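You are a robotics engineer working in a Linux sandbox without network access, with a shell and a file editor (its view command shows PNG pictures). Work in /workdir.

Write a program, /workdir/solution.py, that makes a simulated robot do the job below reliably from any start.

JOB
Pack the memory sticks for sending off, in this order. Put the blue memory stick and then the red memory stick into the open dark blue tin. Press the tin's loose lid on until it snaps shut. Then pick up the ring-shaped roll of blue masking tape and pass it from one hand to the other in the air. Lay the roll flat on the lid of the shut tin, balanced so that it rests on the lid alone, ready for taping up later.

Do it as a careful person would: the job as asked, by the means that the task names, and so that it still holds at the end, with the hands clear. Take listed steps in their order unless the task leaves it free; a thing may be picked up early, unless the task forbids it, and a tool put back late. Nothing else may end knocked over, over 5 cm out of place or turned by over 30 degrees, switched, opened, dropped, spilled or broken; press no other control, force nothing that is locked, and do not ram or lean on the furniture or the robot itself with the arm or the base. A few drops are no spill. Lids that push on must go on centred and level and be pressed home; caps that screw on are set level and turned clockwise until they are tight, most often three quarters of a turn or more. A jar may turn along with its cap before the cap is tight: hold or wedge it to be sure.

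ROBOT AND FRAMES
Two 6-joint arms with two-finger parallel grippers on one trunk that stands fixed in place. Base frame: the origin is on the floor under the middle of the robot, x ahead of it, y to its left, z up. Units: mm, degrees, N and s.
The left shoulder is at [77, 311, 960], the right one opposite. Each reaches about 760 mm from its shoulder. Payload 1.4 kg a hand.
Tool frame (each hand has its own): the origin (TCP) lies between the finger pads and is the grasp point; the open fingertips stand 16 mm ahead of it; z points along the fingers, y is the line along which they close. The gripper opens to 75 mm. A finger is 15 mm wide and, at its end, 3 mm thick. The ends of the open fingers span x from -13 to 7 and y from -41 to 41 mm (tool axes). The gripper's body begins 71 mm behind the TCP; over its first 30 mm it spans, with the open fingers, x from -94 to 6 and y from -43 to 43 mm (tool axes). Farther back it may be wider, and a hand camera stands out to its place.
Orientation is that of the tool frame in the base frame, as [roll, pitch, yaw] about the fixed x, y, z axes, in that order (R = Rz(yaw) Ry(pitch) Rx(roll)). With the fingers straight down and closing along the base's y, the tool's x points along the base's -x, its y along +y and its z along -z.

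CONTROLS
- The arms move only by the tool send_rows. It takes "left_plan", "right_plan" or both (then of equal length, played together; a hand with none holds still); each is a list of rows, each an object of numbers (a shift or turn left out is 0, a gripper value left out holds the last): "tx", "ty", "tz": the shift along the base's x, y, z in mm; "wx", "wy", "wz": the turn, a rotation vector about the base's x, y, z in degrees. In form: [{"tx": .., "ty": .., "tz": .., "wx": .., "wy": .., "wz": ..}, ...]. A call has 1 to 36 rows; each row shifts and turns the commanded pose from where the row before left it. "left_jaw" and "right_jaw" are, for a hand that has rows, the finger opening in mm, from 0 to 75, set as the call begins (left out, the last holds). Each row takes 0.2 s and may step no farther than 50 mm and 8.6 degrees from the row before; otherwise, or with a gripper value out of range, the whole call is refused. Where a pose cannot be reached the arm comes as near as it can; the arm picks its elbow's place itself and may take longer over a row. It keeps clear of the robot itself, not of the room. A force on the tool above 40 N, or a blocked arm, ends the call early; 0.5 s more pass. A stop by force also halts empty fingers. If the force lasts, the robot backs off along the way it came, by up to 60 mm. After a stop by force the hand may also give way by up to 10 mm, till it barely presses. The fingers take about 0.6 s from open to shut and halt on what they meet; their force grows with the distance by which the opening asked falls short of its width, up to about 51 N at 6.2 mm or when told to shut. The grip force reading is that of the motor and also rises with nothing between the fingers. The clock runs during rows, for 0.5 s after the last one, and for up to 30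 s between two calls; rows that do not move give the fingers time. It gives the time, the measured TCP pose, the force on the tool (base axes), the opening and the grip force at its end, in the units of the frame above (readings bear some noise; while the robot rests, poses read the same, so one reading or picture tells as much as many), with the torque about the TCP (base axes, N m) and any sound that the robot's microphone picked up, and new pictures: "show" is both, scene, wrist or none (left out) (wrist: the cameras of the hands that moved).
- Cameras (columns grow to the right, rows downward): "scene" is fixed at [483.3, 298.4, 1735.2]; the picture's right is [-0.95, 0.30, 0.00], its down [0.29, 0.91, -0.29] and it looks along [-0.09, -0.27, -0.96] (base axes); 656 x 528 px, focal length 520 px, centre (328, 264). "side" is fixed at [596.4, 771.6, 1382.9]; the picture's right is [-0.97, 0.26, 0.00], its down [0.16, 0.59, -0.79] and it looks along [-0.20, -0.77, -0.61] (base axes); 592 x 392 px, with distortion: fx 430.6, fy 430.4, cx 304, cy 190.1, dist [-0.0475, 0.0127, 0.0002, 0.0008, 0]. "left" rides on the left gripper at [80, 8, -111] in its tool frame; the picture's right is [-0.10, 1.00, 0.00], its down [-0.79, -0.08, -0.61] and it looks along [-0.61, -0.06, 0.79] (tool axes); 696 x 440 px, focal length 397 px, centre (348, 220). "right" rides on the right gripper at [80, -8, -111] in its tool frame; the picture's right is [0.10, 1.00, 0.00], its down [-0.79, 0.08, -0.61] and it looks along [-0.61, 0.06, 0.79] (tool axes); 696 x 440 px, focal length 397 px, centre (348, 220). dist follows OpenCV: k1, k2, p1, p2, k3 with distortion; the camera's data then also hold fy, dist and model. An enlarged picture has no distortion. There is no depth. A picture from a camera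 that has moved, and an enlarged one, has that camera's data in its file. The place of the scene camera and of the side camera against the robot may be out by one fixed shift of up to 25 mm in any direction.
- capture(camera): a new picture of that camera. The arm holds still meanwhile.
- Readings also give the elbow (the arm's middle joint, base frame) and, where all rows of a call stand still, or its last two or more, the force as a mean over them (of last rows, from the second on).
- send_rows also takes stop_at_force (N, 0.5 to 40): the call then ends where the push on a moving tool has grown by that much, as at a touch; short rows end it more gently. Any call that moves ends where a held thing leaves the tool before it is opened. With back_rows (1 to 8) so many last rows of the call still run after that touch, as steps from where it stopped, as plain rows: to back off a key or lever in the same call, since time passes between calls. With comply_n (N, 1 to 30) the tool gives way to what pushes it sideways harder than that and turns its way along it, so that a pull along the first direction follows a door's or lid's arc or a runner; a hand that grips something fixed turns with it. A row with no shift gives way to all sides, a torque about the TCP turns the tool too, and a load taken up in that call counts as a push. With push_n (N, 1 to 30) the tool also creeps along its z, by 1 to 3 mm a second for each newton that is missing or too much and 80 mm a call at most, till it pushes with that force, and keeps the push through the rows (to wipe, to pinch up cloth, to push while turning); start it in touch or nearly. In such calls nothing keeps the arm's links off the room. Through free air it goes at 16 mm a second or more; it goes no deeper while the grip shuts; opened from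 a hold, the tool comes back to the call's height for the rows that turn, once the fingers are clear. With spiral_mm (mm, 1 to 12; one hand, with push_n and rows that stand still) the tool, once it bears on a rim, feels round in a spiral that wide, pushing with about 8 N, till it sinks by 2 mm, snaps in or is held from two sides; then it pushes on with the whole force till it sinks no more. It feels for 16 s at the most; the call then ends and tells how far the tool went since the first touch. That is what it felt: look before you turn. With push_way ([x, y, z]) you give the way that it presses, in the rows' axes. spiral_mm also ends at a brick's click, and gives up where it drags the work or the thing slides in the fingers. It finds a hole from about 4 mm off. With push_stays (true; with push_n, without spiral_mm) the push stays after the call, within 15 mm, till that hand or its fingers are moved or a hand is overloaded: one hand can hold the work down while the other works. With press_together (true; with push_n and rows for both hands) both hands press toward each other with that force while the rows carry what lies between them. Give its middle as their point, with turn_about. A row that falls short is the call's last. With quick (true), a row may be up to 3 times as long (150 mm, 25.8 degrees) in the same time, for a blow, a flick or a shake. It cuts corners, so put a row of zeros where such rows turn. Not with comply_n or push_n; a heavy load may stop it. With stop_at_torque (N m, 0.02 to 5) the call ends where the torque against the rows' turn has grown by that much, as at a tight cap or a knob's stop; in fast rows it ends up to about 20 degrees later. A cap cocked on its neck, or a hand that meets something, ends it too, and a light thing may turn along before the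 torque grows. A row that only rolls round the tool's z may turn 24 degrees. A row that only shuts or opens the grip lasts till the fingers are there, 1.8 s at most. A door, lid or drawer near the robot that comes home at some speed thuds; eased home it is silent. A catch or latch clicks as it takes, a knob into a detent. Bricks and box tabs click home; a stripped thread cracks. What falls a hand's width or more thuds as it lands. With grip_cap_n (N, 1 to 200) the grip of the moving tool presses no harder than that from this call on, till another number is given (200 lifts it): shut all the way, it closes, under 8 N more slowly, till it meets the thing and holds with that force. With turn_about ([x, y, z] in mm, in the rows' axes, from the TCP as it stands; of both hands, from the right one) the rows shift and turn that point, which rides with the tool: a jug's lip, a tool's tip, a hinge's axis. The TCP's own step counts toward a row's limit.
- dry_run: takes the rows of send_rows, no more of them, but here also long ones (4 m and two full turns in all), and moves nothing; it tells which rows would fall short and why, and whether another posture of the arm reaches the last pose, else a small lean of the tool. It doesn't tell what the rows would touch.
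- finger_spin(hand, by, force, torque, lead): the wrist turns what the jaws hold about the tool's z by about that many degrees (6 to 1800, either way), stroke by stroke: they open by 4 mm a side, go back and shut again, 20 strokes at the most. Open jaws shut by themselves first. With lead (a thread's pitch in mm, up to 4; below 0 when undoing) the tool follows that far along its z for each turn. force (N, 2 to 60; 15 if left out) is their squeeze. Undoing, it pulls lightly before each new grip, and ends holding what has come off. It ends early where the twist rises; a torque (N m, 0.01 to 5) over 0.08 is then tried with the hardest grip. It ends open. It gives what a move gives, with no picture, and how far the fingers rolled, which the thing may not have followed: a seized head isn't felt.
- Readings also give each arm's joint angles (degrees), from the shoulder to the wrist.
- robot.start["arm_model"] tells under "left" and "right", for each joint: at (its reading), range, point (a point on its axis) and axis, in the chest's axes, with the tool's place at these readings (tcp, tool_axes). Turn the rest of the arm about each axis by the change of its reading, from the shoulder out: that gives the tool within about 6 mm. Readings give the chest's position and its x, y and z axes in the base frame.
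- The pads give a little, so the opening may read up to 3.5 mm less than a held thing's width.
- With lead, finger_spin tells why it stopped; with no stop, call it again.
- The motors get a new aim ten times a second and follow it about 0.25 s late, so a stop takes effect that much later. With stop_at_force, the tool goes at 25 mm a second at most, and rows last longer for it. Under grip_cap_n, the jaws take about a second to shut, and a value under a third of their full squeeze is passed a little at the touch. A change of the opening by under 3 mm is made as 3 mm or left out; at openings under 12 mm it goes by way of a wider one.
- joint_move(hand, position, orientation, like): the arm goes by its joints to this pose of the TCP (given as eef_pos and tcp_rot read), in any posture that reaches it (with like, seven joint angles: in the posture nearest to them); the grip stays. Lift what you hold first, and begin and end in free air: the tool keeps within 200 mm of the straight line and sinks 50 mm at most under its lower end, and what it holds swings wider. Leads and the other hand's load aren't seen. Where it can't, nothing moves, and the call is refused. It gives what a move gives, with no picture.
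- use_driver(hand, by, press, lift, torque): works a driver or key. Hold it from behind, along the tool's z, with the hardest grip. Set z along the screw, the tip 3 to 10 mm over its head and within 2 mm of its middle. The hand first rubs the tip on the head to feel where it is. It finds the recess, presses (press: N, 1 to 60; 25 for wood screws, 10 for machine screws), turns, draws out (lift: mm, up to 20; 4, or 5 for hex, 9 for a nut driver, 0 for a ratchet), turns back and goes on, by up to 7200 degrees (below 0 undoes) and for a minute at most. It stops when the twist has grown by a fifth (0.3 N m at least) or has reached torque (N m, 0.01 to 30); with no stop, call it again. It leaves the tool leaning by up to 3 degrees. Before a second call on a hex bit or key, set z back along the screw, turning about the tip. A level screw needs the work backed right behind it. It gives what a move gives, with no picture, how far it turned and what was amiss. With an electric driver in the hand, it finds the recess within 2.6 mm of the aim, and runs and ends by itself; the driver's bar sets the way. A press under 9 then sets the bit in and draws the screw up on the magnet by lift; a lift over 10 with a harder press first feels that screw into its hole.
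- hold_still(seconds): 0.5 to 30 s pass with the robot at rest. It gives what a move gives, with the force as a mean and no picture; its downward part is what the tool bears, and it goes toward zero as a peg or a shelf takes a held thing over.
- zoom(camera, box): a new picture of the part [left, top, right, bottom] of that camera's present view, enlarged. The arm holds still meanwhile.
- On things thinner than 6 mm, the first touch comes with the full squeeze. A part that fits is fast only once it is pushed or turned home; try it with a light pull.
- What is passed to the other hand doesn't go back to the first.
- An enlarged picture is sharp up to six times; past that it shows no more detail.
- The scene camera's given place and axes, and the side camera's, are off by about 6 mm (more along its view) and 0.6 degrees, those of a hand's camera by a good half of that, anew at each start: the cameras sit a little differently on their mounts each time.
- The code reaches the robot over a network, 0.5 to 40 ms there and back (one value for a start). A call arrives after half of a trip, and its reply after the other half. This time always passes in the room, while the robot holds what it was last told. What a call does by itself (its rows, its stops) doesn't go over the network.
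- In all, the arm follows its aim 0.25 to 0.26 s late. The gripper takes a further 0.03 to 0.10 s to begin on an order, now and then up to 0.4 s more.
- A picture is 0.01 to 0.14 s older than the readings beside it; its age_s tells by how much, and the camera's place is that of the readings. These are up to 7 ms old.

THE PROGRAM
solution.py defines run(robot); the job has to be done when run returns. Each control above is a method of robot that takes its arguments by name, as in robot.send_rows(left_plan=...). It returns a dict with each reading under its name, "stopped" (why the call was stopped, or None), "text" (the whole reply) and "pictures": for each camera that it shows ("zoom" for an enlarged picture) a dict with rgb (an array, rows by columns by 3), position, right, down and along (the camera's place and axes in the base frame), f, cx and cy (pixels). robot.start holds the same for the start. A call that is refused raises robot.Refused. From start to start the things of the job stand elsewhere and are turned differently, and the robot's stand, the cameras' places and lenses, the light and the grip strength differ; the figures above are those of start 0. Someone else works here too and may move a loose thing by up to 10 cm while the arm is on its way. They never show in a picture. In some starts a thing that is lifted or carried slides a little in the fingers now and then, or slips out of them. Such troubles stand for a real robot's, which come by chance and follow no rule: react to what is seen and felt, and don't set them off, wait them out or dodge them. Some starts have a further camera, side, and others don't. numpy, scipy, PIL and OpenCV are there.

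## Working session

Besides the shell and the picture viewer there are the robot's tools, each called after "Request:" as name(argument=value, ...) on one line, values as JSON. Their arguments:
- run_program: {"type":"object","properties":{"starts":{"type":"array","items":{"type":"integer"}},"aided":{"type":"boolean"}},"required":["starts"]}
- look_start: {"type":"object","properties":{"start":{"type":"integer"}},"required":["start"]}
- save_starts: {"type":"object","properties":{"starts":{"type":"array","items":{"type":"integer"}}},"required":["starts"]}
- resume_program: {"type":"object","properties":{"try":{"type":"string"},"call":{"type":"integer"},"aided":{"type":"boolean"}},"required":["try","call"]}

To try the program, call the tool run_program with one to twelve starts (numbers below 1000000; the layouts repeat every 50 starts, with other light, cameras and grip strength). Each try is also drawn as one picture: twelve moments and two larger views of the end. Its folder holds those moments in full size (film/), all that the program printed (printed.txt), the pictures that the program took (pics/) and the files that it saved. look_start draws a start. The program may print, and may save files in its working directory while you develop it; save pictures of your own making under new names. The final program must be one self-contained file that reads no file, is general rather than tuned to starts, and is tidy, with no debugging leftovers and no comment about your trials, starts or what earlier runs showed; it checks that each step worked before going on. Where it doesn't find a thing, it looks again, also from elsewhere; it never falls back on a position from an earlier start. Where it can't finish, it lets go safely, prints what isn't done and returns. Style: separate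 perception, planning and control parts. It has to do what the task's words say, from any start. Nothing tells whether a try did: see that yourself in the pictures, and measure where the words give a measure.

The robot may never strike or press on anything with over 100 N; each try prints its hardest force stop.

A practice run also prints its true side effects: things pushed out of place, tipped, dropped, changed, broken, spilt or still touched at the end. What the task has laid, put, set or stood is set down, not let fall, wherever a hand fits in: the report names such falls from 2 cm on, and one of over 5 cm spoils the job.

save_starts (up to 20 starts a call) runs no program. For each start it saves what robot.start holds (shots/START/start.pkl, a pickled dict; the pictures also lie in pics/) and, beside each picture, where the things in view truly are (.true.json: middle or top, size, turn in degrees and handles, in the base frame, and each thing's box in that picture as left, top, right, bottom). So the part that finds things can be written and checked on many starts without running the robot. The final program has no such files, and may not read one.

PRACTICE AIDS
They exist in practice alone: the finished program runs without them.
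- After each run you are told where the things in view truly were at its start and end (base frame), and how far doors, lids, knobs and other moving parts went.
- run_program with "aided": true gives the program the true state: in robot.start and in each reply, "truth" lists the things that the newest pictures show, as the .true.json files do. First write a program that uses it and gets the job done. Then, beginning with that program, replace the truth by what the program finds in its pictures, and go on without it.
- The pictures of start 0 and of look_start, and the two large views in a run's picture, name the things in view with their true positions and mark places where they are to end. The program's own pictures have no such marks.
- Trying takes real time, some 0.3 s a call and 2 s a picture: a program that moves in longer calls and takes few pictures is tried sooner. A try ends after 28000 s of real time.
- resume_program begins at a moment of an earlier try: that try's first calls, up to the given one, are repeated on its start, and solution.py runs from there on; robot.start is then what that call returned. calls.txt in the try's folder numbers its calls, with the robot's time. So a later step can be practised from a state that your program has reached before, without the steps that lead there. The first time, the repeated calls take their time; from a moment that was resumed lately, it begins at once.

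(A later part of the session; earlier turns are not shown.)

```bash
cd /workdir; cat src/p2_find.py src/p3_world.py
```

```text
# ======================================================================================
# Perception: finding things roughly
# ======================================================================================

@dataclass
class Sighting:
    frame: np.ndarray
    score: float


class TopView:
    """A picture's colour maps as seen from straight above, on a level plane."""

    def __init__(self, picture, camera, hidden, area, z, cell):
        (x0, x1), (y0, y1) = area
        self.x, self.y = np.meshgrid(np.arange(x0, x1, cell), np.arange(y0, y1, cell))
        self.eye, self.z, self.cell = camera[:3, 3], z, cell
        points = carry(inverse(camera), np.dstack([self.x, self.y, np.full_like(self.x, z)]))
        grid = (picture.project(points) - 0.5).astype(np.float32)
        self.seen = cv2.remap((hidden == 0).astype(np.float32), grid, None, cv2.INTER_NEAREST)
        self.seen[points[..., 2] < 30] = 0
        self.maps = {name: cv2.remap(values, grid, None, cv2.INTER_LINEAR)
                     for name, values in picture.maps.items()}

    def evidence(self, name, on_desk):
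        """For each region of a thing's pattern: its weight and a map from -1 (against) to 1 (for)."""
        maps = self.maps
        own = maps[SHAPES[name].colour]
        if name == "roll":
            return {"face": (0.55, 2 * own - 1), "around": (0.3, 1 - 2 * own), "bore": (0.15, 1 - 2 * own)}
        around = maps["wood"] - own if on_desk else 1 - 2 * own
        if name in ("lid", "shut tin"):
            face = 1 - 2 * (maps["wood"] + maps["red"] + maps["blue"])
            return {"face": (0.3, face), "band": (0.4, 2 * maps["reddish"] - 1), "around": (0.3, around)}
        if name == "tin":
            return {"face": (0.55, own + maps["red"] - maps["wood"]), "around": (0.45, around)}
        stroke = np.ones((int(3 / self.cell) * 2 + 1,) * 2, np.uint8)
        writing = cv2.morphologyEx(maps["light"], cv2.MORPH_TOPHAT, stroke)
        return {"face": (0.4, 2 * own - 1), "label": (0.2, np.minimum(6 * writing, 1) - 2 * maps["wood"]),
                "plug": (0.1, 1 - 2 * (maps["wood"] + maps["red"] + maps["cool"])),
                "around": (0.3, maps["wood"] - maps["red"] - maps["tape"] if on_desk else around)}

    def pattern(self, name, yaw, smear):
        """Masks of a thing's regions; smear is where its foot shows against its top."""
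        size_x, size_y, _ = SHAPES[name].size
        half = int((np.hypot(size_x, size_y) / 2 + 8 + length(smear)) / self.cell)
        x, y = np.meshgrid(*[np.arange(-half, half + 1) * self.cell] * 2)
        cos, sin = np.cos(np.radians(yaw)), np.sin(np.radians(yaw))

        def local(part):
            dx, dy = x - part * smear[0], y - part * smear[1]
            return cos * dx + sin * dy, cos * dy - sin * dx

        def edge(u, v):
            if "stick" in name:
                return np.minimum(outside_by(u - 6, v, 44, 18, 2), outside_by(u + 22, v, 12, 12, 1))
            return outside_by(u, v, size_x, size_y, SHAPES[name].radius)

        u, v = local(0)
        top = edge(u, v)
        whole = np.min([edge(*local(part)) for part in (0, 0.5, 1)], axis=0)
        regions = {"face": top < -1, "around": (whole > 1.5) & (whole < 7)}
        if name == "roll":
            regions["face"] &= top > -14
            regions["bore"] = (top < -17) & (top > -26)
        elif name in ("lid", "shut tin"):
            band = outside_by(u + 32.7, v, 14.5, 48, 0)
            regions["band"] = band < -1
            regions["face"] &= band > 2
        elif name == "tin":
            regions["face"] &= top > -12
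        else:
            regions["label"] = outside_by(u - 6, v, 32, 8, 0) < 0
            regions["plug"] = regions["face"] & (u < -18)
            regions["face"] &= (u > -15) & ~regions["label"]
        return regions

    def search(self, name, allowed, count=1, on_desk=True):
        """The best places of a thing whose top lies in this plane, best first."""
        shape = SHAPES[name]
        height = shape.size[2]
        middle = np.array([self.x.mean(), self.y.mean()])
        smear = (self.eye[:2] - middle) * height / max(self.eye[2] - self.z + height, 30)
        evidence = {region: (weight, (np.clip(values, -1, 1) * self.seen).astype(np.float32))
                    for region, (weight, values) in self.evidence(name, on_desk).items()}
        yaws = np.arange(0, shape.period, 10.0) if shape.period else np.zeros(1)
        scores = []
        for yaw in yaws:
            means = {region: cv2.filter2D(evidence[region][1], -1, mask.astype(np.float32) / max(mask.sum(), 1),
                                          borderType=cv2.BORDER_CONSTANT)
                     for region, mask in self.pattern(name, yaw, smear).items()}
            total = sum(evidence[region][0] * mean for region, mean in means.items())
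            scores.append(0.7 * total + 0.3 * np.minimum(means["face"], means["around"]))
        scores = np.array(scores)
        peaks = np.where(allowed(self.x, self.y), scores.max(0), -1)
        sightings = []
        for _ in range(count):
            row, column = np.unravel_index(peaks.argmax(), peaks.shape)
            x, y, k = self.x[row, column], self.y[row, column], scores[:, row, column].argmax()
            before, best, after = scores[[k - 1, k, (k + 1) % len(yaws)], row, column]
            yaw = yaws[k] + 5 * (before - after) / min(before - 2 * best + after, -1e-6)
            sightings.append(Sighting(flat_pose(x, y, self.z - height, yaw), float(peaks[row, column])))
            peaks[np.hypot(self.x - x, self.y - y) < 40] = -1
        return sightings


# ======================================================================================
# Perception: measuring things exactly
# ======================================================================================

# Spreads of a thing's pose (x, y, z and the turns about them).
ROUGH = np.array([40, 40, 0.1, 0.1, 0.1, 30])       # flat, but otherwise hardly known
NUDGED = np.array([2, 2, 0, 0, 0, 2.5])             # it may have been touched
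LOOSE = np.array([2, 2, 2, 3, 3, 3])                # between the fingers, or not surely flat
SLID = np.array([6, 0.5, 6, 2, 2, 2])               # it may have slid between the fingers
SLIPPED = np.array([6, 0.5, 6, 2, 12, 2])           # it may have swung there as well


@dataclass
class Fit:
    """A thing's pose in a camera's frame, and what its lines in the picture tell about that pose."""
    view: np.ndarray
    information: np.ndarray
    gradient: np.ndarray
    count: int              # points of its lines that were found where they belong
    support: float          # their share of those that should show


def thing_lines(picture, name, view):
    shape = SHAPES[name]
    lines = [(*picture.line_in_view(line, view), line.kind, line.colour or shape.colour, line.spread)
             for line in shape.lines]
    if shape.outline:
        lines.append((*picture.silhouette(shape.body, view), "border", shape.colour, 0.15))
    return lines


def finger_lines(picture, opening, view):
    lines = []
    for side in (-1, 1):
        points, across = picture.silhouette(finger_end(side, opening), view, 2.0)
        lines.append((points[points[:, 2] > -2], across[points[:, 2] > -2], "border", "black", 0.05))
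    return lines


def weigh_matches(picture, view, matches, scale):
    """Robust normal equations for a nudge of view; each line may lie a little off as a whole."""
    information, gradient, count = np.zeros((6, 6)), np.zeros(6), 0
    for points, across, targets, spread in matches:
        seen = carry(view, points)
        misses = ((targets - picture.project(seen)) * across).sum(1)
        zoom = picture.focal[0] / seen[:, 2:]
        push = zoom * np.c_[across, -(across * seen[:, :2]).sum(1) / seen[:, 2]]
        slopes = np.c_[push, np.radians(np.cross(seen - view[:3, 3], push)), np.ones(len(seen))]
        weights = 1 / (1 + (misses / scale) ** 2) ** 2 / max(1, len(seen) / 40) / (0.3 + spread) ** 2
        normal, pull = slopes.T @ (weights[:, None] * slopes), slopes.T @ (weights * misses)
        firmness = normal[6, 6] + 1 / ((spread * zoom.mean()) ** 2 + 0.15 ** 2)
        information += normal[:6, :6] - np.outer(normal[:6, 6], normal[:6, 6]) / firmness
        gradient += pull[:6] - normal[:6, 6] * pull[6] / firmness
        count += int((np.abs(misses - pull[6] / firmness) < 1 + spread * zoom.mean()).sum())
    return information, gradient, count


def fit_lines(picture, lines_at, hidden, start, expected, covariance, reach):
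    """Moves a model from start till its lines lie on those in the picture."""
    view, firmness = start, np.linalg.inv(covariance + 1e-4 * np.eye(6))
    for reach in np.geomspace(max(reach, 3), 2.5, 5):
        matches, due = [], 0
        for points, across, kind, colour, spread in lines_at(view):
            pixels = picture.project(carry(view, points))
            shown = picture.shows(pixels, hidden)
            if shown.sum() >= 5:
                targets, found = picture.seek(pixels[shown], across[shown], reach, kind, colour)
                due += shown.sum()
                if found.any():
                    matches.append((points[shown][found], across[shown][found], targets[found], spread))
        for scale in reach * np.array([1, 0.7, 0.5, 0.4]):
            information, gradient, _ = weigh_matches(picture, view, matches, scale)
            view = nudged(view, np.linalg.solve(information + firmness,
                                                gradient + firmness @ difference(expected, view)))
    information, gradient, count = weigh_matches(picture, view, matches, 1.0)
    return Fit(view, information, gradient, count, count / max(due, 1))


class World:
    """A Kalman filter over where the things lie and how far the arms' readings and the cameras are out."""

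    JOINTS = np.array([1.0, 1.5, 2.5, 3.0, 1.5, 2.5])       # error of the joint readings
    DRIFT = np.array([0.12, 0.12, 0.15, 0.4, 0.3, 0.4])     # its change from one posture to another
    WOBBLE = np.array([1.4, 1.4, 1.4, 0.4, 0.4, 0.4])       # error of the tool that changes as it moves
    HAND_MOUNT = np.array([4, 4, 4, 0.4, 0.4, 0.4])         # error of a camera's given place
    FIXED_MOUNT = np.array([18, 18, 18, 0.7, 0.7, 0.7])
    STAND_FRONT, STAND_TOP = 168.0, 885.0                   # the robot keeps its hands off its own stand

    def __init__(self, start):
        chest = np.array(start["chest position"])
        self.kinematics = {hand: Kinematics(start["arm_model"][hand], chest) for hand in HANDS}
        self.fixed_cameras = [camera for camera in ("scene", "side") if camera in start["pictures"]]
        spreads = {"desk": [5.0], **{name: ROUGH for name in SHAPES}}
        spreads.update({(camera, "mount"): self.FIXED_MOUNT for camera in self.fixed_cameras})
        for hand in HANDS:
            spreads.update({(hand, "joints"): self.JOINTS, (hand, "wobble"): self.WOBBLE,
                            (hand, "mount"): self.HAND_MOUNT})
        ends = np.cumsum([len(spread) for spread in spreads.values()])
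        self.part = {key: slice(end - len(spreads[key]), end) for key, end in zip(spreads, ends)}
        self.state = np.zeros(ends[-1])
        self.covariance = np.diag(np.concatenate(list(spreads.values())) ** 2)
        self.anchors = {}       # for each thing: what bears it (the desk, a hand, the tin) and its pose there
        self.readings, self.joints, self.openings, self.elbows = {}, {}, {}, {}
        self.note(start)
        self.measured_at = dict(self.joints)
        self.mounts = {camera: Picture(start["pictures"][camera]).pose for camera in (*HANDS, *self.fixed_cameras)}
        for hand in HANDS:
            self.mounts[hand] = inverse(self.readings[hand]) @ self.mounts[hand]
            self._bound_errors(hand)

    def _bound_errors(self, hand):
        """The joints' errors largely cancel at the fingertips, which lie within millimetres of their reading."""
        arm = self.kinematics[hand]
        joints = arm.joints_for(tool_pose(arm.base + (420, 0, NOMINAL_DESK_Z), 0, 15))
        near = Fit(arm.forward(joints), np.diag([1, 1, 1, 0, 0, 0]) / 4.0 ** 2, np.zeros(6), 0, 1.0)
        self.absorb(lambda state: arm.forward(joints + self.joint_errors(hand, state)), near)

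    def note(self, reply):
        for hand in HANDS:
            rotation = Rotation.from_euler("xyz", reply[f"{hand}_tcp_rot"], degrees=True).as_matrix()
            self.joints[hand] = np.array(reply[f"{hand}_joint angles"])[Kinematics.MOVING]
            self.note_reading(hand, pose(reply[f"{hand}_eef_pos"], rotation))
            self.openings[hand] = reply[f"{hand}_opening"]
            self.elbows[hand] = np.array(reply[f"{hand}_elbow"])

    def note_reading(self, hand, reading):
        self.readings[hand] = reading
        joints = self.kinematics[hand].joints_for(reading)
        if joints is not None:
            self.joints[hand] = joints

    def _value(self, key, state=None):
        return (self.state if state is None else state)[self.part[key]]

    def desk(self, state=None):
        return NOMINAL_DESK_Z + self._value("desk", state)[0]

    def joint_errors(self, hand, state=None):
        return self._value((hand, "joints"), state)

    def tool(self, hand, state=None):
        frame = self.kinematics[hand].forward(self.joints[hand] + self.joint_errors(hand, state))
        return nudged(frame, self._value((hand, "wobble"), state))

    def joints_for(self, hand, tool):
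        """The joint readings at which the tool truly has this pose; None if it is too far away."""
        joints = self.kinematics[hand].joints_for(nudged(tool, -self._value((hand, "wobble"))))
        return None if joints is None else joints - self.joint_errors(hand)

    def slack(self, hand, tool):
        """The room that an arm has at a pose: to its joints' limits, and behind its camera."""
        joints = self.joints_for(hand, tool)
        if joints is None:
            return -99.0
        x, _, z = carry(tool, CAMERA_BOX).T
        return min(self.kinematics[hand].room(joints), np.maximum(x - self.STAND_FRONT, z - self.STAND_TOP).min() / 2)

    def wrist_as_read(self, hand, tool):
        """Where the robot takes a wrist to be when the tool truly has this pose."""
        arm = self.kinematics[hand]
        return carry(arm.forward(self.joints_for(hand, tool)), arm.wrist)

    def mount(self, camera, state=None):
        return nudged(self.mounts[camera], self._value((camera, "mount"), state))

    def camera(self, camera, state=None):
        mount = self.mount(camera, state)
        return self.tool(camera, state) @ mount if camera in HANDS else mount

    def frame(self, name, state=None):
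        """The pose of the desk's top, of a hand or of a thing."""
        if name == "desk":
            return pose((0, 0, self.desk(state)))
        if name in HANDS:
            return self.tool(name, state)
        if name not in self.anchors:
            raise StepFailed(f"the {name} has been lost track of")
        return self.frame(self.bearer(name), state) @ self.on_bearer(name, state)

    def bearer(self, name):
        return self.anchors[name][0] if name in self.anchors else None

    def on_bearer(self, name, state=None):
        return nudged(self.anchors[name][1], self._value(name, state))

    def moves_with(self, name, other):
        return name == other or name in self.anchors and self.moves_with(self.bearer(name), other)

    def load(self, hand):
        return next((name for name in self.anchors if self.bearer(name) == hand), None)

    def put(self, name, frame, bearer, spread):
        """Begins anew with a thing at this pose."""
        self.anchors[name] = bearer, inverse(self.frame(bearer)) @ frame
        part = self.part[name]
        self.state[part] = self.covariance[part, :] = self.covariance[:, part] = 0
        self.loosen(name, spread)

    def forget(self, name):
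        for other in [other for other in self.anchors if self.bearer(other) == name]:
            self.forget(other)
        self.anchors.pop(name, None)

    def loosen(self, key, spread):
        self.covariance[self.part[key], self.part[key]] += np.diag(np.square(spread))

    def allow_for_motion(self):
        """What was learned about an arm fades as its posture changes."""
        for hand in HANDS:
            way = np.abs(self.joints[hand] - self.measured_at[hand]).max()
            if way > 0.2:
                kept, part = 0.93 * np.exp(-way / 25), self.part[hand, "wobble"]
                self.state[part] *= kept
                self.covariance[part, :] *= kept
                self.covariance[:, part] *= kept
                self.loosen((hand, "wobble"), self.WOBBLE * np.sqrt(1 - kept ** 2))
                self.loosen((hand, "joints"), self.DRIFT * np.sqrt(min(way, 90) / 60))
                self.measured_at[hand] = self.joints[hand]

    def view_of(self, name, camera):
        return lambda state: inverse(self.camera(camera, state)) @ self.frame(name, state)

    @staticmethod
    def _slopes(view_at, state):
        view = view_at(state)
        return np.array([difference(view_at(state + 0.01 * unit), view) / 0.01 for unit in np.eye(len(state))]).T

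    def expect(self, view_at):
        """The pose that view_at gives for the present state, and its covariance."""
        slopes = self._slopes(view_at, self.state)
        return view_at(self.state), slopes @ self.covariance @ slopes.T

    @staticmethod
    def surprise(fit, view, covariance):
        """By how many standard deviations a fit departs from an expected pose."""
        information = fit.information + 1e-4 * np.eye(6)
        pull = fit.gradient - fit.information @ difference(view, fit.view)
        return np.sqrt(abs(pull @ np.linalg.solve(information + information @ covariance @ information, pull)))

    def absorb(self, view_at, fit):
        state = self.state
        for _ in range(2):
            slopes = self._slopes(view_at, state)
            miss = difference(view_at(state), fit.view) + slopes @ (self.state - state)
            spread = self.covariance @ slopes.T
            gain = spread @ np.linalg.inv(np.eye(6) + fit.information @ slopes @ spread)
            state = self.state + gain @ (fit.gradient - fit.information @ miss)
        covariance = self.covariance - gain @ fit.information @ spread.T
        self.state, self.covariance = state, (covariance + covariance.T) / 2
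```

```bash
cd /workdir; cat src/p4_eyes.py src/p6_arm.py
```

```text
# ======================================================================================
# Perception: looking
# ======================================================================================

WORK_AREA = ((220, 780), (-500, 520))       # x and y range in which things are sought


class View:
    """One picture, and the measuring of things in it."""

    def __init__(self, world, camera, picture):
        self.world, self.camera, self.picture = world, camera, picture
        if camera in HANDS:
            world.note_reading(camera, picture.pose @ inverse(world.mounts[camera]))
        world.allow_for_motion()

    def cover(self, parts, margin=3):
        to_camera = inverse(self.world.camera(self.camera))
        return self.picture.cover([carry(to_camera, part) for part in parts], margin)

    def robot_parts(self):
        world, parts = self.world, []
        joint = box(*[(-45, 45)] * 3)
        for hand in HANDS:
            tool = world.tool(hand)
            parts += [carry(tool, part) for part in gripper_parts(world.openings[hand])]
            if hand != self.camera:
                wrist = carry(tool, world.kinematics[hand].wrist)
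                parts += [carry(tool, CAMERA_BOX), np.vstack([joint + wrist, joint + wrist + (0, 0, 70),
                                                              joint + world.elbows[hand]])]
        return parts

    def hidden(self, name):
        """Mask of where the robot or another thing would hide this thing."""
        world = self.world
        eye, to_thing = world.camera(self.camera)[:3, 3], inverse(world.frame(name))

        def top(thing):
            return carry(world.frame(thing), (0, 0, SHAPES[thing].size[2]))

        def hides(other):
            if (world.bearer(name) in HANDS or world.moves_with(name, other)
                    or other in STICKS and world.bearer(other) == "tin"):
                return False
            in_front = length(top(other) - eye) < length(top(name) - eye)
            high = carry(to_thing, top(other))[2] > min(SHAPES[name].size[2] / 2, 4)
            return world.bearer(other) in (*HANDS, name) or in_front and high

        parts = [part for part in self.robot_parts() if carry(to_thing, part)[:, 2].max() > SHAPES[name].size[2]]
        mask = self.cover(parts + [carry(world.frame(other), piece) for other in world.anchors if hides(other)
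                                   for piece in SHAPES[other].pieces or [SHAPES[other].body]])
        if name in STICKS and world.bearer(name) == "tin":
            mask |= cv2.dilate(1 - self.cover([carry(world.frame("tin"), TIN_MOUTH)], 0), np.ones((5, 5), np.uint8))
        return mask

    def measure_fingers(self):
        """Learns from the fingertips where the camera sits on the hand."""
        world, picture = self.world, self.picture

        def view_at(state):
            return inverse(world.mount(self.camera, state))

        expected, covariance = world.expect(view_at)
        fit = fit_lines(picture, lambda view: finger_lines(picture, world.openings[self.camera], view),
                        np.zeros(picture.rgb.shape[:2], np.uint8), expected, expected, covariance,
                        min(8 * np.sqrt(np.trace(covariance[:3, :3])), 24))
        if fit.support > 0.7:
            world.absorb(view_at, fit)
        return fit.support > 0.7

    def unclaimed(self, name, frame):
        """A function that tells which places, given in a frame, aren't known to be another thing's."""
        world = self.world
        others = {other: inverse(world.frame(other)) @ frame for other in world.anchors
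                  if other != name and other not in STICKS}

        def test(x, y):
            free = np.ones(x.shape, bool)
            for other, to_other in others.items():
                u, v, level = np.moveaxis(carry(to_other, np.dstack([x, y, 0 * x])), -1, 0)
                free &= (outside_by(u, v, *SHAPES[other].size[:2], SHAPES[other].radius) > 4) | (np.abs(level) > 2)
            return free

        return test

    def candidates(self, name, count):
        """The best rough matches of a thing all over the desk."""
        top = TopView(self.picture, self.world.camera(self.camera), self.cover(self.robot_parts()),
                      WORK_AREA, self.world.desk() + SHAPES[name].size[2], 2.0)
        return top.search(name, self.unclaimed(name, self.world.frame("desk")), count)

    def sight(self, name, radius):
        """The best rough match of a thing in its own plane, within radius of where it is believed to be."""
        world, shape = self.world, SHAPES[name]
        frame, half = world.frame(name), radius + shape.size[0] / 2 + 20
        top = TopView(self.picture, inverse(frame) @ world.camera(self.camera), self.hidden(name),
                      [(-half, half)] * 2, shape.size[2], 1.0 if half < 120 else 1.5)
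        unclaimed = self.unclaimed(name, frame)
        best, = top.search(name, lambda x, y: (np.hypot(x, y) < radius) & unclaimed(x, y),
                           on_desk=world.bearer(name) == "desk" and world.on_bearer(name)[2, 3] < 2)
        yaw = wrap(yaw_of(best.frame), shape.period) if shape.period else 0
        return Sighting(frame @ flat_pose(*best.frame[:3, 3], yaw), best.score)

    def expect(self, name, freedom=np.zeros(6)):
        """A thing's pose in the camera's frame and its covariance, given some more freedom on its bearer."""
        world = self.world
        expected, covariance = world.expect(world.view_of(name, self.camera))
        axes = np.kron(np.eye(2), world.view_of(world.bearer(name), self.camera)(None)[:3, :3]) * freedom
        return expected, covariance + axes @ axes.T

    def fit(self, name, start=None, freedom=np.zeros(6)):
        """Fits a thing's lines, beginning where it is believed to be or at another pose."""
        picture = self.picture
        expected, covariance = self.expect(name, freedom)
        doubt = np.sqrt(np.trace(covariance[:3, :3])) + np.radians(np.sqrt(np.trace(covariance[3:, 3:]))) * 30
        if start is not None:
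            expected, doubt = inverse(self.world.camera(self.camera)) @ start, 2.0
        reach = min(2 * doubt, 7) * picture.focal[0] / max(expected[2, 3], 50)
        return fit_lines(picture, lambda view: thing_lines(picture, name, view), self.hidden(name),
                         expected, expected, covariance, reach)

    def restarts(self, name, radius):
        """Poses from which to fit a thing anew: at and round its rough match and where it is believed to be."""
        world, sighting = self.world, self.sight(name, radius)
        believed = world.frame(name)
        middles = [sighting.frame, believed] if sighting.score > 0.25 else [believed]
        steps = (6, 0, 0), (-6, 0, 0), (0, 6, 0), (0, -6, 0)
        starts = [None, middles[0]] + [middle @ pose(step) for middle in middles for step in steps]
        if world.bearer(name) in HANDS:
            axes = world.frame(world.bearer(name))[:3, :3]
            slides = [axes @ (x, 0, z) for x in (0, -6, 6) for z in (5, -5, 10, -10, 15)]
            return starts + [shifted(believed, slide) for slide in slides + [(0, 0, -way) for way in (14, 20, 26)]]
        shifts = [*box((-9, 9), (-9, 9), (0,)), (-13, 0, 0), (13, 0, 0)]
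        return starts + [believed @ pose(shift) for shift in shifts if radius > 30]

    def measure(self, name, radius=0):
        """Measures a thing where it is believed to be or, failing that, within radius; tells if it was there."""
        world = self.world
        freedom = ROUGH if world.bearer(name) not in HANDS else SLID if name in STICKS else SLIPPED
        at_rest, moved = self.expect(name), self.expect(name, freedom)

        def credit(fit):
            return (fit.count >= 20) * (fit.support - np.clip((world.surprise(fit, *moved) - 4) / 15, 0, 0.2))

        fits = [self.fit(name)]
        if radius and (credit(fits[0]) < 0.95 or world.surprise(fits[0], *at_rest) > 4):
            for start in self.restarts(name, radius):
                fits.append(self.fit(name, start, freedom))
                if max(map(credit, fits)) > 0.95 and len(fits) > 2:
                    break
        best = max(fits, key=credit)
        askew = world.surprise(best, *moved) > 7
        if credit(best) < 0.6 or askew and ("tin" in name or freedom is SLID):
            return False
        if world.surprise(best, *at_rest) > 5:
            world.loosen(name, freedom + 3 * LOOSE * askew)
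        world.absorb(world.view_of(name, self.camera), best)
        return True


class Eyes:
    """Takes pictures and keeps the world's estimate up to date."""

    LIKELY, CERTAIN = 0.98, 1.3     # quality of a match: its lines' support plus half its colours' score

    def __init__(self, robot, world):
        self.robot, self.world = robot, world

    def view(self, camera):
        return View(self.world, camera, Picture(self.robot.capture(camera=camera)["pictures"][camera]))

    def enlarge(self, view, frame, radius):
        """A closer view of what lies within radius of a pose."""
        picture = view.picture
        point = carry(inverse(self.world.camera(view.camera)), frame[:3, 3])
        size = np.array([picture.width, picture.height])
        half = np.clip(radius * picture.focal[0] / point[2] / picture.height, 1 / 12, 0.5) * size
        middle = np.clip(picture.project(point), half, size - half)
        corners = np.r_[middle - half, middle + half].round().astype(int).tolist()
        reply = self.robot.zoom(camera=view.camera, box=corners)
        return View(self.world, view.camera, Picture(reply["pictures"]["zoom"], picture.wood))

    def find(self, name, view, guesses=()):
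        """Seeks a thing all over the desk, and near guesses (pose, bearer); tells if it was found."""
        world, matches = self.world, []
        places = [(sighting.frame, "desk", 12) for sighting in view.candidates(name, 4) if sighting.score > 0.2]
        for frame, bearer, radius in places + [(*guess, 45) for guess in guesses]:
            world.put(name, frame, bearer, ROUGH)
            close = self.enlarge(view, frame, SHAPES[name].size[0] / 2 + radius + 18)
            sighting = close.sight(name, radius)
            fit = close.fit(name, sighting.frame)
            matches.append((fit.support + sighting.score / 2, sighting.frame, bearer, fit))
            if matches[-1][0] > self.CERTAIN:
                break
        quality, frame, bearer, fit = max(matches, key=lambda match: match[0], default=[0] * 4)
        if quality < self.LIKELY:
            world.forget(name)
            return False
        world.put(name, frame, bearer, ROUGH)
        world.absorb(world.view_of(name, view.camera), fit)
        return True

    def free_desk(self, view):
        """A function that tells which points lie over desk that has none but the known things on it."""
        world, maps = self.world, view.picture.maps
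        known = view.cover([carry(world.frame(name), SHAPES[name].body) for name in world.anchors], 4)
        taken = ((maps["wood"] < 0.5) | (maps["light"] < -0.9)) & (known == 0)

        def is_free(points):
            points = np.c_[points[:, :2], np.full(len(points), world.desk())]
            return view.picture.shows(view.picture.project(carry(inverse(world.camera(view.camera)), points)), taken)

        return is_free


# ======================================================================================
# Control: one arm
# ======================================================================================

class Arm:
    """Brings a hand to true poses, making up for the readings' errors and the joints' friction."""

    FRICTION = np.array([0.21, 0.7, 0.35, 0.27, 0.3, 0.27])     # degrees by which a joint trails
    STIFFNESS = np.radians([80, 80, 80, 10, 10, 10])            # N m for each degree

    def __init__(self, robot, world, hand, on_stop):
        self.robot, self.world, self.hand, self.on_stop = robot, world, hand, on_stop
        self.kinematics = world.kinematics[hand]
        self.command = world.readings[hand]     # where the tool would be read without friction
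        self.astray = False                     # whether that is known only roughly
        self.sounds = ""                        # all that was heard since this was last emptied
        self.reply = None

    @property
    def tool(self):
        return self.world.tool(self.hand)

    @property
    def opening(self):
        return self.world.openings[self.hand]

    def send(self, commands, opening=None, **options):
        """Plays a list of commanded poses, and tells whether it got to the end."""
        steps = []
        for command in commands:
            way = difference(command, self.command)
            for left in range(int(max(length(way[:3]) / 48, length(way[3:]) / 8.3)) + 1, 0, -1):
                steps.append(np.round(difference(command, self.command) / left, 1))
                self.command = nudged(self.command, steps[-1])
        for first in range(0, len(steps), 36):
            rows = [dict(zip(("tx", "ty", "tz", "wx", "wy", "wz"), step.tolist())) for step in steps[first:first + 36]]
            if opening is not None:
                options[f"{self.hand}_jaw"] = float(opening)
            try:
                self.reply = self.robot.send_rows(**{f"{self.hand}_plan": rows}, **options)
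            except self.robot.Refused as refusal:
                self.on_stop()
                raise StepFailed(f"a move was refused: {refusal}") from refusal
            self.world.note(self.reply)
            self.sounds += str(self.reply.get("heard", ""))
            if self.reply["stopped"] or "out of reach" in self.reply["text"]:
                self.on_stop()
                return False
        return True

    def settle_command(self):
        """Makes the command exact again by a tiny move to it as an absolute pose; only for free air."""
        orientation = Rotation.from_matrix(self.command[:3, :3]).as_euler("xyz", degrees=True)
        try:
            self.reply = self.robot.joint_move(hand=self.hand, like=list(self.reply[f"{self.hand}_joint angles"]),
                                               position=self.command[:3, 3].tolist(), orientation=orientation.tolist())
        except self.robot.Refused:
            return
        self.world.note(self.reply)
        self.astray = False
        if self.reply["stopped"]:
            self.on_stop()

    def headroom(self):
        """The height of the lowest part of the hand or its load over the desk."""
        return carry(self.tool, bulk(self.world, self.hand, self.opening))[:, 2].min() - self.world.desk()

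    def joints_for(self, goal):
        joints = self.world.joints_for(self.hand, goal)
        if joints is None or self.kinematics.room(joints) < 0:
            raise StepFailed(f"the {self.hand} arm cannot reach {np.round(goal[:3, 3])}")
        return joints

    def path_to(self, goal, pace):
        """Commands that lead the joints evenly to a true pose, each ahead by its friction."""
        now, forward = self.world.joints[self.hand], self.kinematics.forward
        way = self.joints_for(goal) - now
        lead = np.sign(way) * self.FRICTION * (np.abs(way) > 0.25 * self.FRICTION)
        samples = [forward(now + part * way) for part in np.linspace(0, 1, 11)]
        steps = np.array([difference(after, before) for before, after in zip(samples, samples[1:])])
        count = 15 * max(np.linalg.norm(steps[:, :3], axis=1).max() / pace,
                         np.linalg.norm(steps[:, 3:], axis=1).max() / 8)
        parts = np.linspace(0, 1, int(count) + 3)
        parts = parts * parts * (3 - 2 * parts)
        points, errors = bulk(self.world, self.hand, self.opening), self.world.joint_errors(self.hand)
        lowest = np.array([carry(forward(now + errors + part * way), points)[:, 2].min() for part in parts])
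        commands = []
        for part, dip in zip(parts, (1 - parts) * lowest[0] + parts * lowest[-1] - lowest):
            command = forward(now + lead + part * way)
            lifted = raised(command, max(dip, 0))
            commands.append(lifted if self.kinematics.slack(lifted) > 0 else command)
        return commands

    def move(self, goal, pace=35, opening=None):
        if not self.send(self.path_to(goal, pace), opening):
            raise StepFailed(f"the {self.hand} arm was stopped: {self.reply['stopped'] or 'out of reach'}")
        if self.astray and self.headroom() > CARRY_HEIGHT - 10:
            self.settle_command()

    def push_down(self, force):
        """Winds the joints up so that the fingertips, which must be in touch, push straight down."""
        joints, forward = self.world.joints[self.hand], self.kinematics.forward
        true = joints + self.world.joint_errors(self.hand)
        rises = np.array([(forward(true + 0.1 * unit) - forward(true))[2] @ (*TIP, 1) for unit in np.eye(6)])
        lead = -force * rises / np.radians(0.1) / 1000 / self.STIFFNESS
        return self.send([forward(joints + lead + np.clip(lead, -self.FRICTION, self.FRICTION))] * 2)

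    def set_jaw(self, opening, **options):
        self.send([self.command] * 4, opening, **options)
```

```bash
cd /workdir; cat src/p5_plan.py
```

```text
# ======================================================================================
# Planning: grips and goals
# ======================================================================================

CARRY_HEIGHT = 45.0         # of the lowest part of a hand or its load over the desk, on the way
SIDES = {"left": 1, "right": -1}        # each hand takes the roll's wall on its own side


@dataclass
class Grip:
    tool: np.ndarray        # in the thing's frame
    width: float            # of what lies between the fingers
    opening: float          # before they shut
    force: float
    cost: float
    pitch: float
    hands: tuple = HANDS
    rough: bool = False     # good only for moving the thing across the desk


@dataclass
class Transfer:
    """A hand takes a thing and brings it to goal, a pose in the bearer's frame, or hands it on to another."""
    name: str
    hand: str
    grip: Grip
    bearer: str
    goal: np.ndarray
    merit: float = 0.0
    then: "Transfer" = None


def touching(point, heading, pitch):
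    """The tool with the lowest edge of its fingertips at point's height."""
    tool = tool_pose(point + turn((0, 0, heading)) @ (5 * np.sin(np.radians(pitch)), 0, 0), heading, pitch)
    return raised(tool, point[2] - carry(tool, finger_end(1, 0))[:, 2].min())


def make_grips():
    def grip(point, heading, pitch, width, opening, cost=0.0, force=20.0, **more):
        return Grip(touching(point, heading, pitch), width, opening, force, cost + abs(pitch - 15) / 10, pitch, **more)

    product, pitches = itertools.product, (-10, 0, 10, 17, 24, 30, 36)
    # The high grips are for a stick that lies on or against the lid.
    stick = [grip((0, 0, z), heading, pitch, 56, opening, (72 - opening) / 2 + 2 * z)
             for heading, pitch, (opening, z) in product((90, -90), pitches, ((72, 0), (64, 0), (72, 5)))]
    stick += [grip((6, 0, 0), heading, pitch, 18, 40, 5) for heading, pitch in product((0, 180), pitches)]
    lid = [grip((x, 0, 0), heading, pitch, 61, opening, abs(x) / 8 + (OPEN - opening) / 2, force=35, rough=pitch > 24)
           for x, heading, pitch, opening in product((0, -20, 20), (0, 180), pitches, (OPEN, 68))]
    tin = [grip((x, 0, 7), heading, pitch, 60, OPEN, abs(x) / 8)
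           for x, heading, pitch in product((0, -20, 20), (0, 180), pitches)]
    # The fingers widen on one side only: the tips are set off so that the pads bear evenly on the curved wall.
    roll = [grip(turn((0, 0, heading)) @ (0.35 * (pitch - 25), 47 * SIDES[hand], 7), heading, pitch, 18, 46,
                 force=35, hands=(hand,))
            for heading, hand, pitch in product(range(0, 360, 15), HANDS, (5, 12, 20, 28, 35))]
    return {"blue stick": stick, "red stick": stick, "lid": lid, "tin": tin, "shut tin": tin, "roll": roll}


GRIPS = make_grips()
BEARERS = {"blue stick": "tin", "red stick": "tin", "lid": "tin", "roll": "shut tin"}      # in the job's order
GOALS = {   # where each thing belongs, in its bearer's frame; the sticks lie side by side
    **{name: [flat_pose(0, y, TIN_FLOOR, yaw) for y in (-12, 12) for yaw in (0, 180)] for name in STICKS},
    "lid": [flat_pose(0, 0, 18, yaw) for yaw in (0, 180)],
    "roll": [flat_pose(0, 0, 20, yaw) for yaw in range(0, 360, 15)],
}


def release_opening(name, grip):
    """Inside the tin there is little room to open the fingers."""
    return grip.width + 7 if name in STICKS else grip.opening


@functools.lru_cache(None)
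def gripper_points(opening):
    """Points all over the gripper and its camera, in the tool frame."""
    blocks = [share * part[:, None] + (1 - share) * part for part in (*gripper_parts(opening), CAMERA_BOX)
              for share in (0.12, 0.25, 0.38, 0.5)]
    return np.unique(np.vstack([block.reshape(-1, 3) for block in blocks]).round(), axis=0)


def bulk(world, hand, opening):
    """Points of a hand and its load, in the tool frame."""
    load = world.load(hand)
    parts = [carry(world.on_bearer(load), SHAPES[load].body)] if load else []
    return np.vstack([gripper_points(round(opening)), *parts])


def clearance(points, layout):
    """The least distance from points to the things of a layout; below 0 if they reach into one."""
    least = 99.0
    points = points[points[:, 2] < points[:, 2].min() + 70]
    for name, frame in layout.items():
        shape = SHAPES[name]
        x, y, z = carry(inverse(frame), points).T
        aside, above = outside_by(x, y, *shape.size[:2], shape.radius), z - shape.size[2]
        if shape.wall:
            aside = np.maximum(aside, -aside - shape.wall)
        apart = np.where(np.minimum(aside, above) > 0, np.hypot(aside, above), np.maximum(aside, above))
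        least = min(least, apart.min())
    return least


def without(layout, *names):
    return {name: frame for name, frame in layout.items() if name not in names}


# ======================================================================================
# Planning: what to move where
# ======================================================================================

class Planner:
    """Chooses hands, grips and places. A layout gives the poses of the things that are not in a hand."""

    TIGHT, EASY, AMPLE = 2.0, 7.0, 12.0         # slack of the joints
    WRISTS_APART = 155.0                        # the robot keeps its wrists from coming much nearer

    def __init__(self, world):
        self.world = world
        self.is_free = lambda points: np.ones(len(points), bool)
        self.taker = None                       # the hand that the roll has been passed to

    def layout(self):
        world = self.world
        return {name: world.frame(name) for name in world.anchors
                if not any(world.moves_with(name, hand) for hand in HANDS)}

    def ease(self, hand, tool):
        """The slack that an arm has at a pose and on the way down to it."""
        slack = self.world.slack(hand, tool)
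        return slack if slack < 0 else min(slack, self.world.slack(hand, raised(tool, 30)))

    def holds(self, name, layout, hands=HANDS):
        """The ways to take a thing, as transfers without a goal, best first."""
        found, others = [], without(layout, name)
        for hand, grip in itertools.product(hands, GRIPS[name]):
            tool = layout[name] @ grip.tool
            ease = self.ease(hand, tool) if hand in grip.hands else 0
            if ease >= self.TIGHT:
                points = carry(tool, gripper_points(grip.opening))
                room = clearance(points, others)
                if room > 1.5:
                    clutter = 1 - self.is_free(points[points[:, 2] < points[:, 2].min() + 25]).mean()
                    merit = min(ease, 16) / 2 + min(room, 8) - grip.cost - 10 * clutter
                    found.append(Transfer(name, hand, grip, None, None, merit))
        return sorted(found, key=lambda hold: -hold.merit)

    def complete(self, holds, layout, bearer, goals, margin, least_room=1):
        """The best transfer that begins with one of these holds and ends at one of the goals, or None."""
        base, best = layout[bearer] if bearer in layout else self.world.frame(bearer), None
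        holds = [hold for hold in holds if bearer == "desk" or not hold.grip.rough]
        for hold, goal in itertools.product(holds, goals):
            if best and hold.merit + 13 <= best.merit:
                break
            tool = base @ goal @ hold.grip.tool
            ease = self.ease(hold.hand, tool)
            if ease >= margin:
                others = without(layout, *[name for name in layout if self.world.moves_with(name, hold.name)])
                inside = STICKS if hold.name not in STICKS and bearer != "desk" else ()
                room = min(clearance(carry(tool, gripper_points(release_opening(hold.name, hold.grip))), others),
                           clearance(carry(base @ goal, SHAPES[hold.name].body), without(others, bearer, *inside)))
                twist = abs(self.world.joints_for(hold.hand, tool)[5])
                merit = hold.merit + min(ease, 16) / 2 + min(room, 5) - twist / 60
                if room > least_room and (best is None or merit > best.merit):
                    best = replace(hold, bearer=bearer, goal=goal, merit=merit)
        return best

    def passing(self, layout, margin):
        """The best way for one hand to take up the roll and for the other to lay it down, or None.

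        Hands that differ in pitch have more room side by side.
        """
        options = []
        for giver, taker in (HANDS, HANDS[::-1]):
            takes = self.holds("roll", layout, [giver])
            grips = {grip.pitch: grip for grip in GRIPS["roll"] if takes and taker in grip.hands}
            lays = [self.complete([Transfer("roll", taker, grip, None, None, -grip.cost)], layout,
                                  BEARERS["roll"], GOALS["roll"], margin) for grip in grips.values()]
            for take, lay in itertools.product(takes, filter(None, lays)):
                merit = take.merit + lay.merit + abs(take.grip.pitch - lay.grip.pitch) / 4
                options.append(replace(take, then=lay, merit=merit))
        return max(options, key=lambda option: option.merit, default=None)

    def in_turn(self, names, layout, margin):
        """The first of the transfers that bring these things where they belong, or None if any fails."""
        layout, plans = dict(layout), []
        for name in names:
            if name == "roll" and "tin" in layout:
                layout = {**without(layout, "tin", "lid", *STICKS), "shut tin": layout["tin"]}
            if name == "roll" and not self.taker:
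                plans.append(self.passing(layout, margin))
            else:
                holds = self.holds(name, layout, [self.taker] if name == "roll" else HANDS)
                plans.append(self.complete(holds, layout, BEARERS[name], GOALS[name], margin))
            if plans[-1] is None:
                return None
            layout[name] = layout[BEARERS[name]] @ (plans[-1].then or plans[-1]).goal
        return plans[0]

    def spots(self, name, near):
        """Free places for a thing in the desk's frame, those first that differ least from a pose."""
        world, shape = self.world, SHAPES[name]
        others = {other: frame for other, frame in self.layout().items() if not world.moves_with(other, name)}
        outline = rounded_solid(shape.size[0] + 30, shape.size[1] + 30, shape.radius + 15,
                                [(inset, 0) for inset in (0, 10, 20)], 6)
        shifts, turns = range(-200, 201, 20), range(-80, 81, 20) if shape.period else range(-180, 180, 45)
        for x, y, yaw in sorted(itertools.product(shifts, shifts, turns),
                                key=lambda move: np.hypot(*move[:2]) / 50 + abs(move[2]) / 35):
            spot = flat_pose(near[0, 3] + x, near[1, 3] + y, 0, yaw_of(near) + yaw)
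            points = carry(world.frame("desk") @ spot, outline)
            if self.is_free(points).mean() > 0.98 and clearance(points, others) > 3:
                yield spot

    def make_room(self, moved, names):
        """A transfer of one thing across the desk after which all of these things can be dealt with, or None."""
        world, layout = self.world, self.layout()
        holds = self.holds(moved, layout, [self.taker] if moved == "roll" and self.taker else HANDS)[:20]
        for spot in itertools.islice(self.spots(moved, layout[moved]), 600 if holds else 0):
            move = world.frame("desk") @ spot @ inverse(layout[moved])
            after = {name: move @ frame if world.moves_with(name, moved) else frame for name, frame in layout.items()}
            plan = self.complete(holds, layout, "desk", [spot], self.EASY)
            if plan and self.in_turn(names, after, self.AMPLE):
                return plan
        return None

    def next_transfer(self, names):
        """What to move next so as to get these things where they belong, or None."""
        layout, first = self.layout(), names[:1]
        names = first + [name for name in names[1:] if name in layout and self.holds(name, without(layout, "tin"))]
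        plan = (self.in_turn(names, layout, self.EASY) or self.make_room(BEARERS[names[0]], names)
                or self.in_turn(first, layout, self.TIGHT))
        for moved in sorted(layout, key=lambda name: (name != BEARERS[names[0]], name != names[0])):
            plan = plan or self.make_room(moved, first)
        return plan

    def as_held(self, plan):
        """A transfer with its grip as it has turned out; a stick that has rolled a little will fall flat by itself."""
        held = self.world.on_bearer(plan.name)
        if plan.name in STICKS:
            held[:3, :3] = plan.grip.tool[:3, :3].T
        return replace(plan, grip=replace(plan.grip, tool=inverse(held)))

    def end_of(self, plan):
        """The tool's pose at the end of a transfer under way."""
        return self.world.frame(plan.bearer) @ plan.goal @ self.as_held(plan).grip.tool

    @staticmethod
    def facing_ahead(grip):
        """The turn of the roll that makes a hand on its wall point straight ahead."""
        return pose(rotation=turn((0, 0, np.degrees(np.arctan2(*grip.tool[:2, 1])))))

    def taking(self, plan, lean):
        """The taker's grip in the roll's frame: across from the giver, and leaning away from it."""
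        grip, side = plan.then.grip, SIDES[plan.then.hand]
        pivot = pose((0, 47 * side, 16))
        deeper = 1 + grip.pitch / 12        # the roll settles out of slanting fingers as the giver lets go
        leaned = pivot @ pose((0, 0, -deeper), turn((-side * lean, 0, 0))) @ inverse(pivot)
        return inverse(self.facing_ahead(self.as_held(plan).grip)) @ leaned @ self.facing_ahead(grip) @ grip.tool

    def meeting(self, plan, least_lean):
        """Where the giver holds the roll out, level and low between the arms, and how far the taker leans."""
        world, hands, giving = self.world, (plan.hand, plan.then.hand), self.as_held(plan).grip
        middle = np.mean([arm.base for arm in world.kinematics.values()], axis=0) + (0, 0, world.desk() + CARRY_HEIGHT)
        for ahead, lean in itertools.product(range(420, 299, -20), least_lean + np.arange(0, 16, 3)):
            ring = pose(middle + (ahead, 0, 0)) @ self.facing_ahead(giving)
            tools = ring @ giving.tool, ring @ self.taking(plan, lean)
            if min(map(world.slack, hands, tools)) > self.EASY:
                if length(np.subtract(*map(world.wrist_as_read, hands, tools))) > self.WRISTS_APART:
                    return tools[0], lean
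        raise StepFailed("no place was found to pass the roll")

    def set_aside(self, plan, near):
        """A transfer of a held thing to a free place on the desk."""
        for spot in self.spots(plan.name, near):
            aside = self.complete([self.as_held(plan)], self.layout(), "desk", [spot], self.EASY)
            if aside:
                return aside
        raise StepFailed(f"no place was found for the {plan.name}")

    # Poses on the way

    def parked(self, hand):
        base = self.world.kinematics[hand].base
        offset = np.array([180, 160 * np.sign(base[1]), self.world.desk() + 195])
        return tool_pose(base + offset, np.degrees(np.arctan2(offset[1], offset[0])), 0)

    def sweep(self, hand):
        """Poses from which a hand's camera overlooks its half of the desk."""
        base = self.world.kinematics[hand].base
        return [tool_pose(np.array([base[0] + 270, base[1] * share, self.world.desk() + 180]), 0, -10)
                for share in (0.95, 0.3)]

    def within_reach(self, hand, tool):
        """A pose in free air, leaned and shifted as little as will let the arm get there."""
        inward = (self.world.kinematics[hand].base - tool[:3, 3]) * (1, 1, 0)
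        inward /= length(inward)
        for lean, shift in sorted(itertools.product(range(-16, 17, 4), range(-40, 41, 10)),
                                  key=lambda change: abs(change[0]) + abs(change[1]) / 2):
            changed = nudged(tool, np.r_[shift * inward, lean * np.cross((0, 0, 1), inward)])
            if self.world.slack(hand, changed) > 1:
                return changed
        return tool

    def viewpoint(self, hand, name):
        """The steepest easy pose from which an empty hand has a good look at a thing."""
        over = carry(self.world.frame(name), (0, 0, SHAPES[name].size[2])) + (0, 0, CARRY_HEIGHT + 10)
        way = over - self.world.kinematics[hand].base
        heading = np.degrees(np.arctan2(way[1], way[0]))
        tools = [touching(over - 35 * turn((0, 0, heading))[:, 0], heading, pitch) for pitch in range(0, 41, 5)]
        return self.within_reach(hand, max(tools, key=lambda tool: min(self.ease(hand, tool), self.AMPLE)))

    def nearest_hand(self, name):
        place = self.world.frame(name)[:2, 3]
        return min(HANDS, key=lambda hand: length(place - self.world.kinematics[hand].base[:2]))

    def over(self, hand, tool):
        """The tool raised to where the hand and its load pass over everything."""
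        points = carry(tool, bulk(self.world, hand, OPEN))
        tops = [carry(frame, SHAPES[name].body)[:, 2].max() for name, frame in self.layout().items()]
        floor = max([self.world.desk() + CARRY_HEIGHT] + [top + 20 for top in tops])
        height = max(floor - points[:, 2].min(), self.hover_height(hand, tool, OPEN) + 5)
        return self.within_reach(hand, raised(tool, height))

    def hover_height(self, hand, tool, opening):
        """How far over a pose the hand and its load have room to settle."""
        points, layout = carry(tool, bulk(self.world, hand, opening)), self.layout()
        return next((height for height in range(14, 60, 3) if clearance(points + (0, 0, height), layout) > 12), 60)

    def run_up(self, hand, tool):
        """A small level offset from which every joint that matters comes to a pose without turning back."""
        outward = (tool[:3, 3] - self.world.kinematics[hand].base) * (1, 1, 0)
        return (3 * np.cross((0, 0, SIDES[hand]), outward) - 4 * outward) / length(outward)

    def just_beside(self, hand, tool):
        """A pose near the lid's goal, in much the same posture, from over which half of the tin shows."""
        world, across = self.world, tool[:3, 1] * (1, 1, 0)
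        tools = [shifted(tool, side * across + 12 * np.cross((0, 0, 1), across)) for side in (30, -30)]
        return min((near for near in tools if min(self.ease(hand, near), world.slack(hand, tool)) > self.TIGHT),
                   key=lambda near: length(world.joints_for(hand, near) - world.joints_for(hand, tool)),
                   default=max(tools, key=lambda near: self.ease(hand, near)))

    def beside(self, hand, name, tool):
        """A pose near the tool's goal from which the camera looks past the load at what will bear it."""
        tool = self.over(hand, tool)
        across = tool[:3, 1] * (1, 1, 0)
        back = np.cross((0, 0, 1), across)
        offset = self.world.on_bearer(name)[1, 3]
        sides = [np.sign(offset)] if abs(offset) > 20 else [1, -1]
        shifts = [(offset + 85 * side) * across + way * back for side in sides for way in (45, 75)]
        if name in STICKS:
            shifts = [35 * back + (0, 0, 10)]
        shift = max(shifts, key=lambda shift: min(self.world.slack(hand, shifted(tool, shift)), self.AMPLE))
        views = (self.within_reach(hand, shifted(tool, share * shift)) for share in (1, 0.8, 0.6, 0.4))
        return next((view for view in views if self.world.slack(hand, view) > 0), tool)
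```

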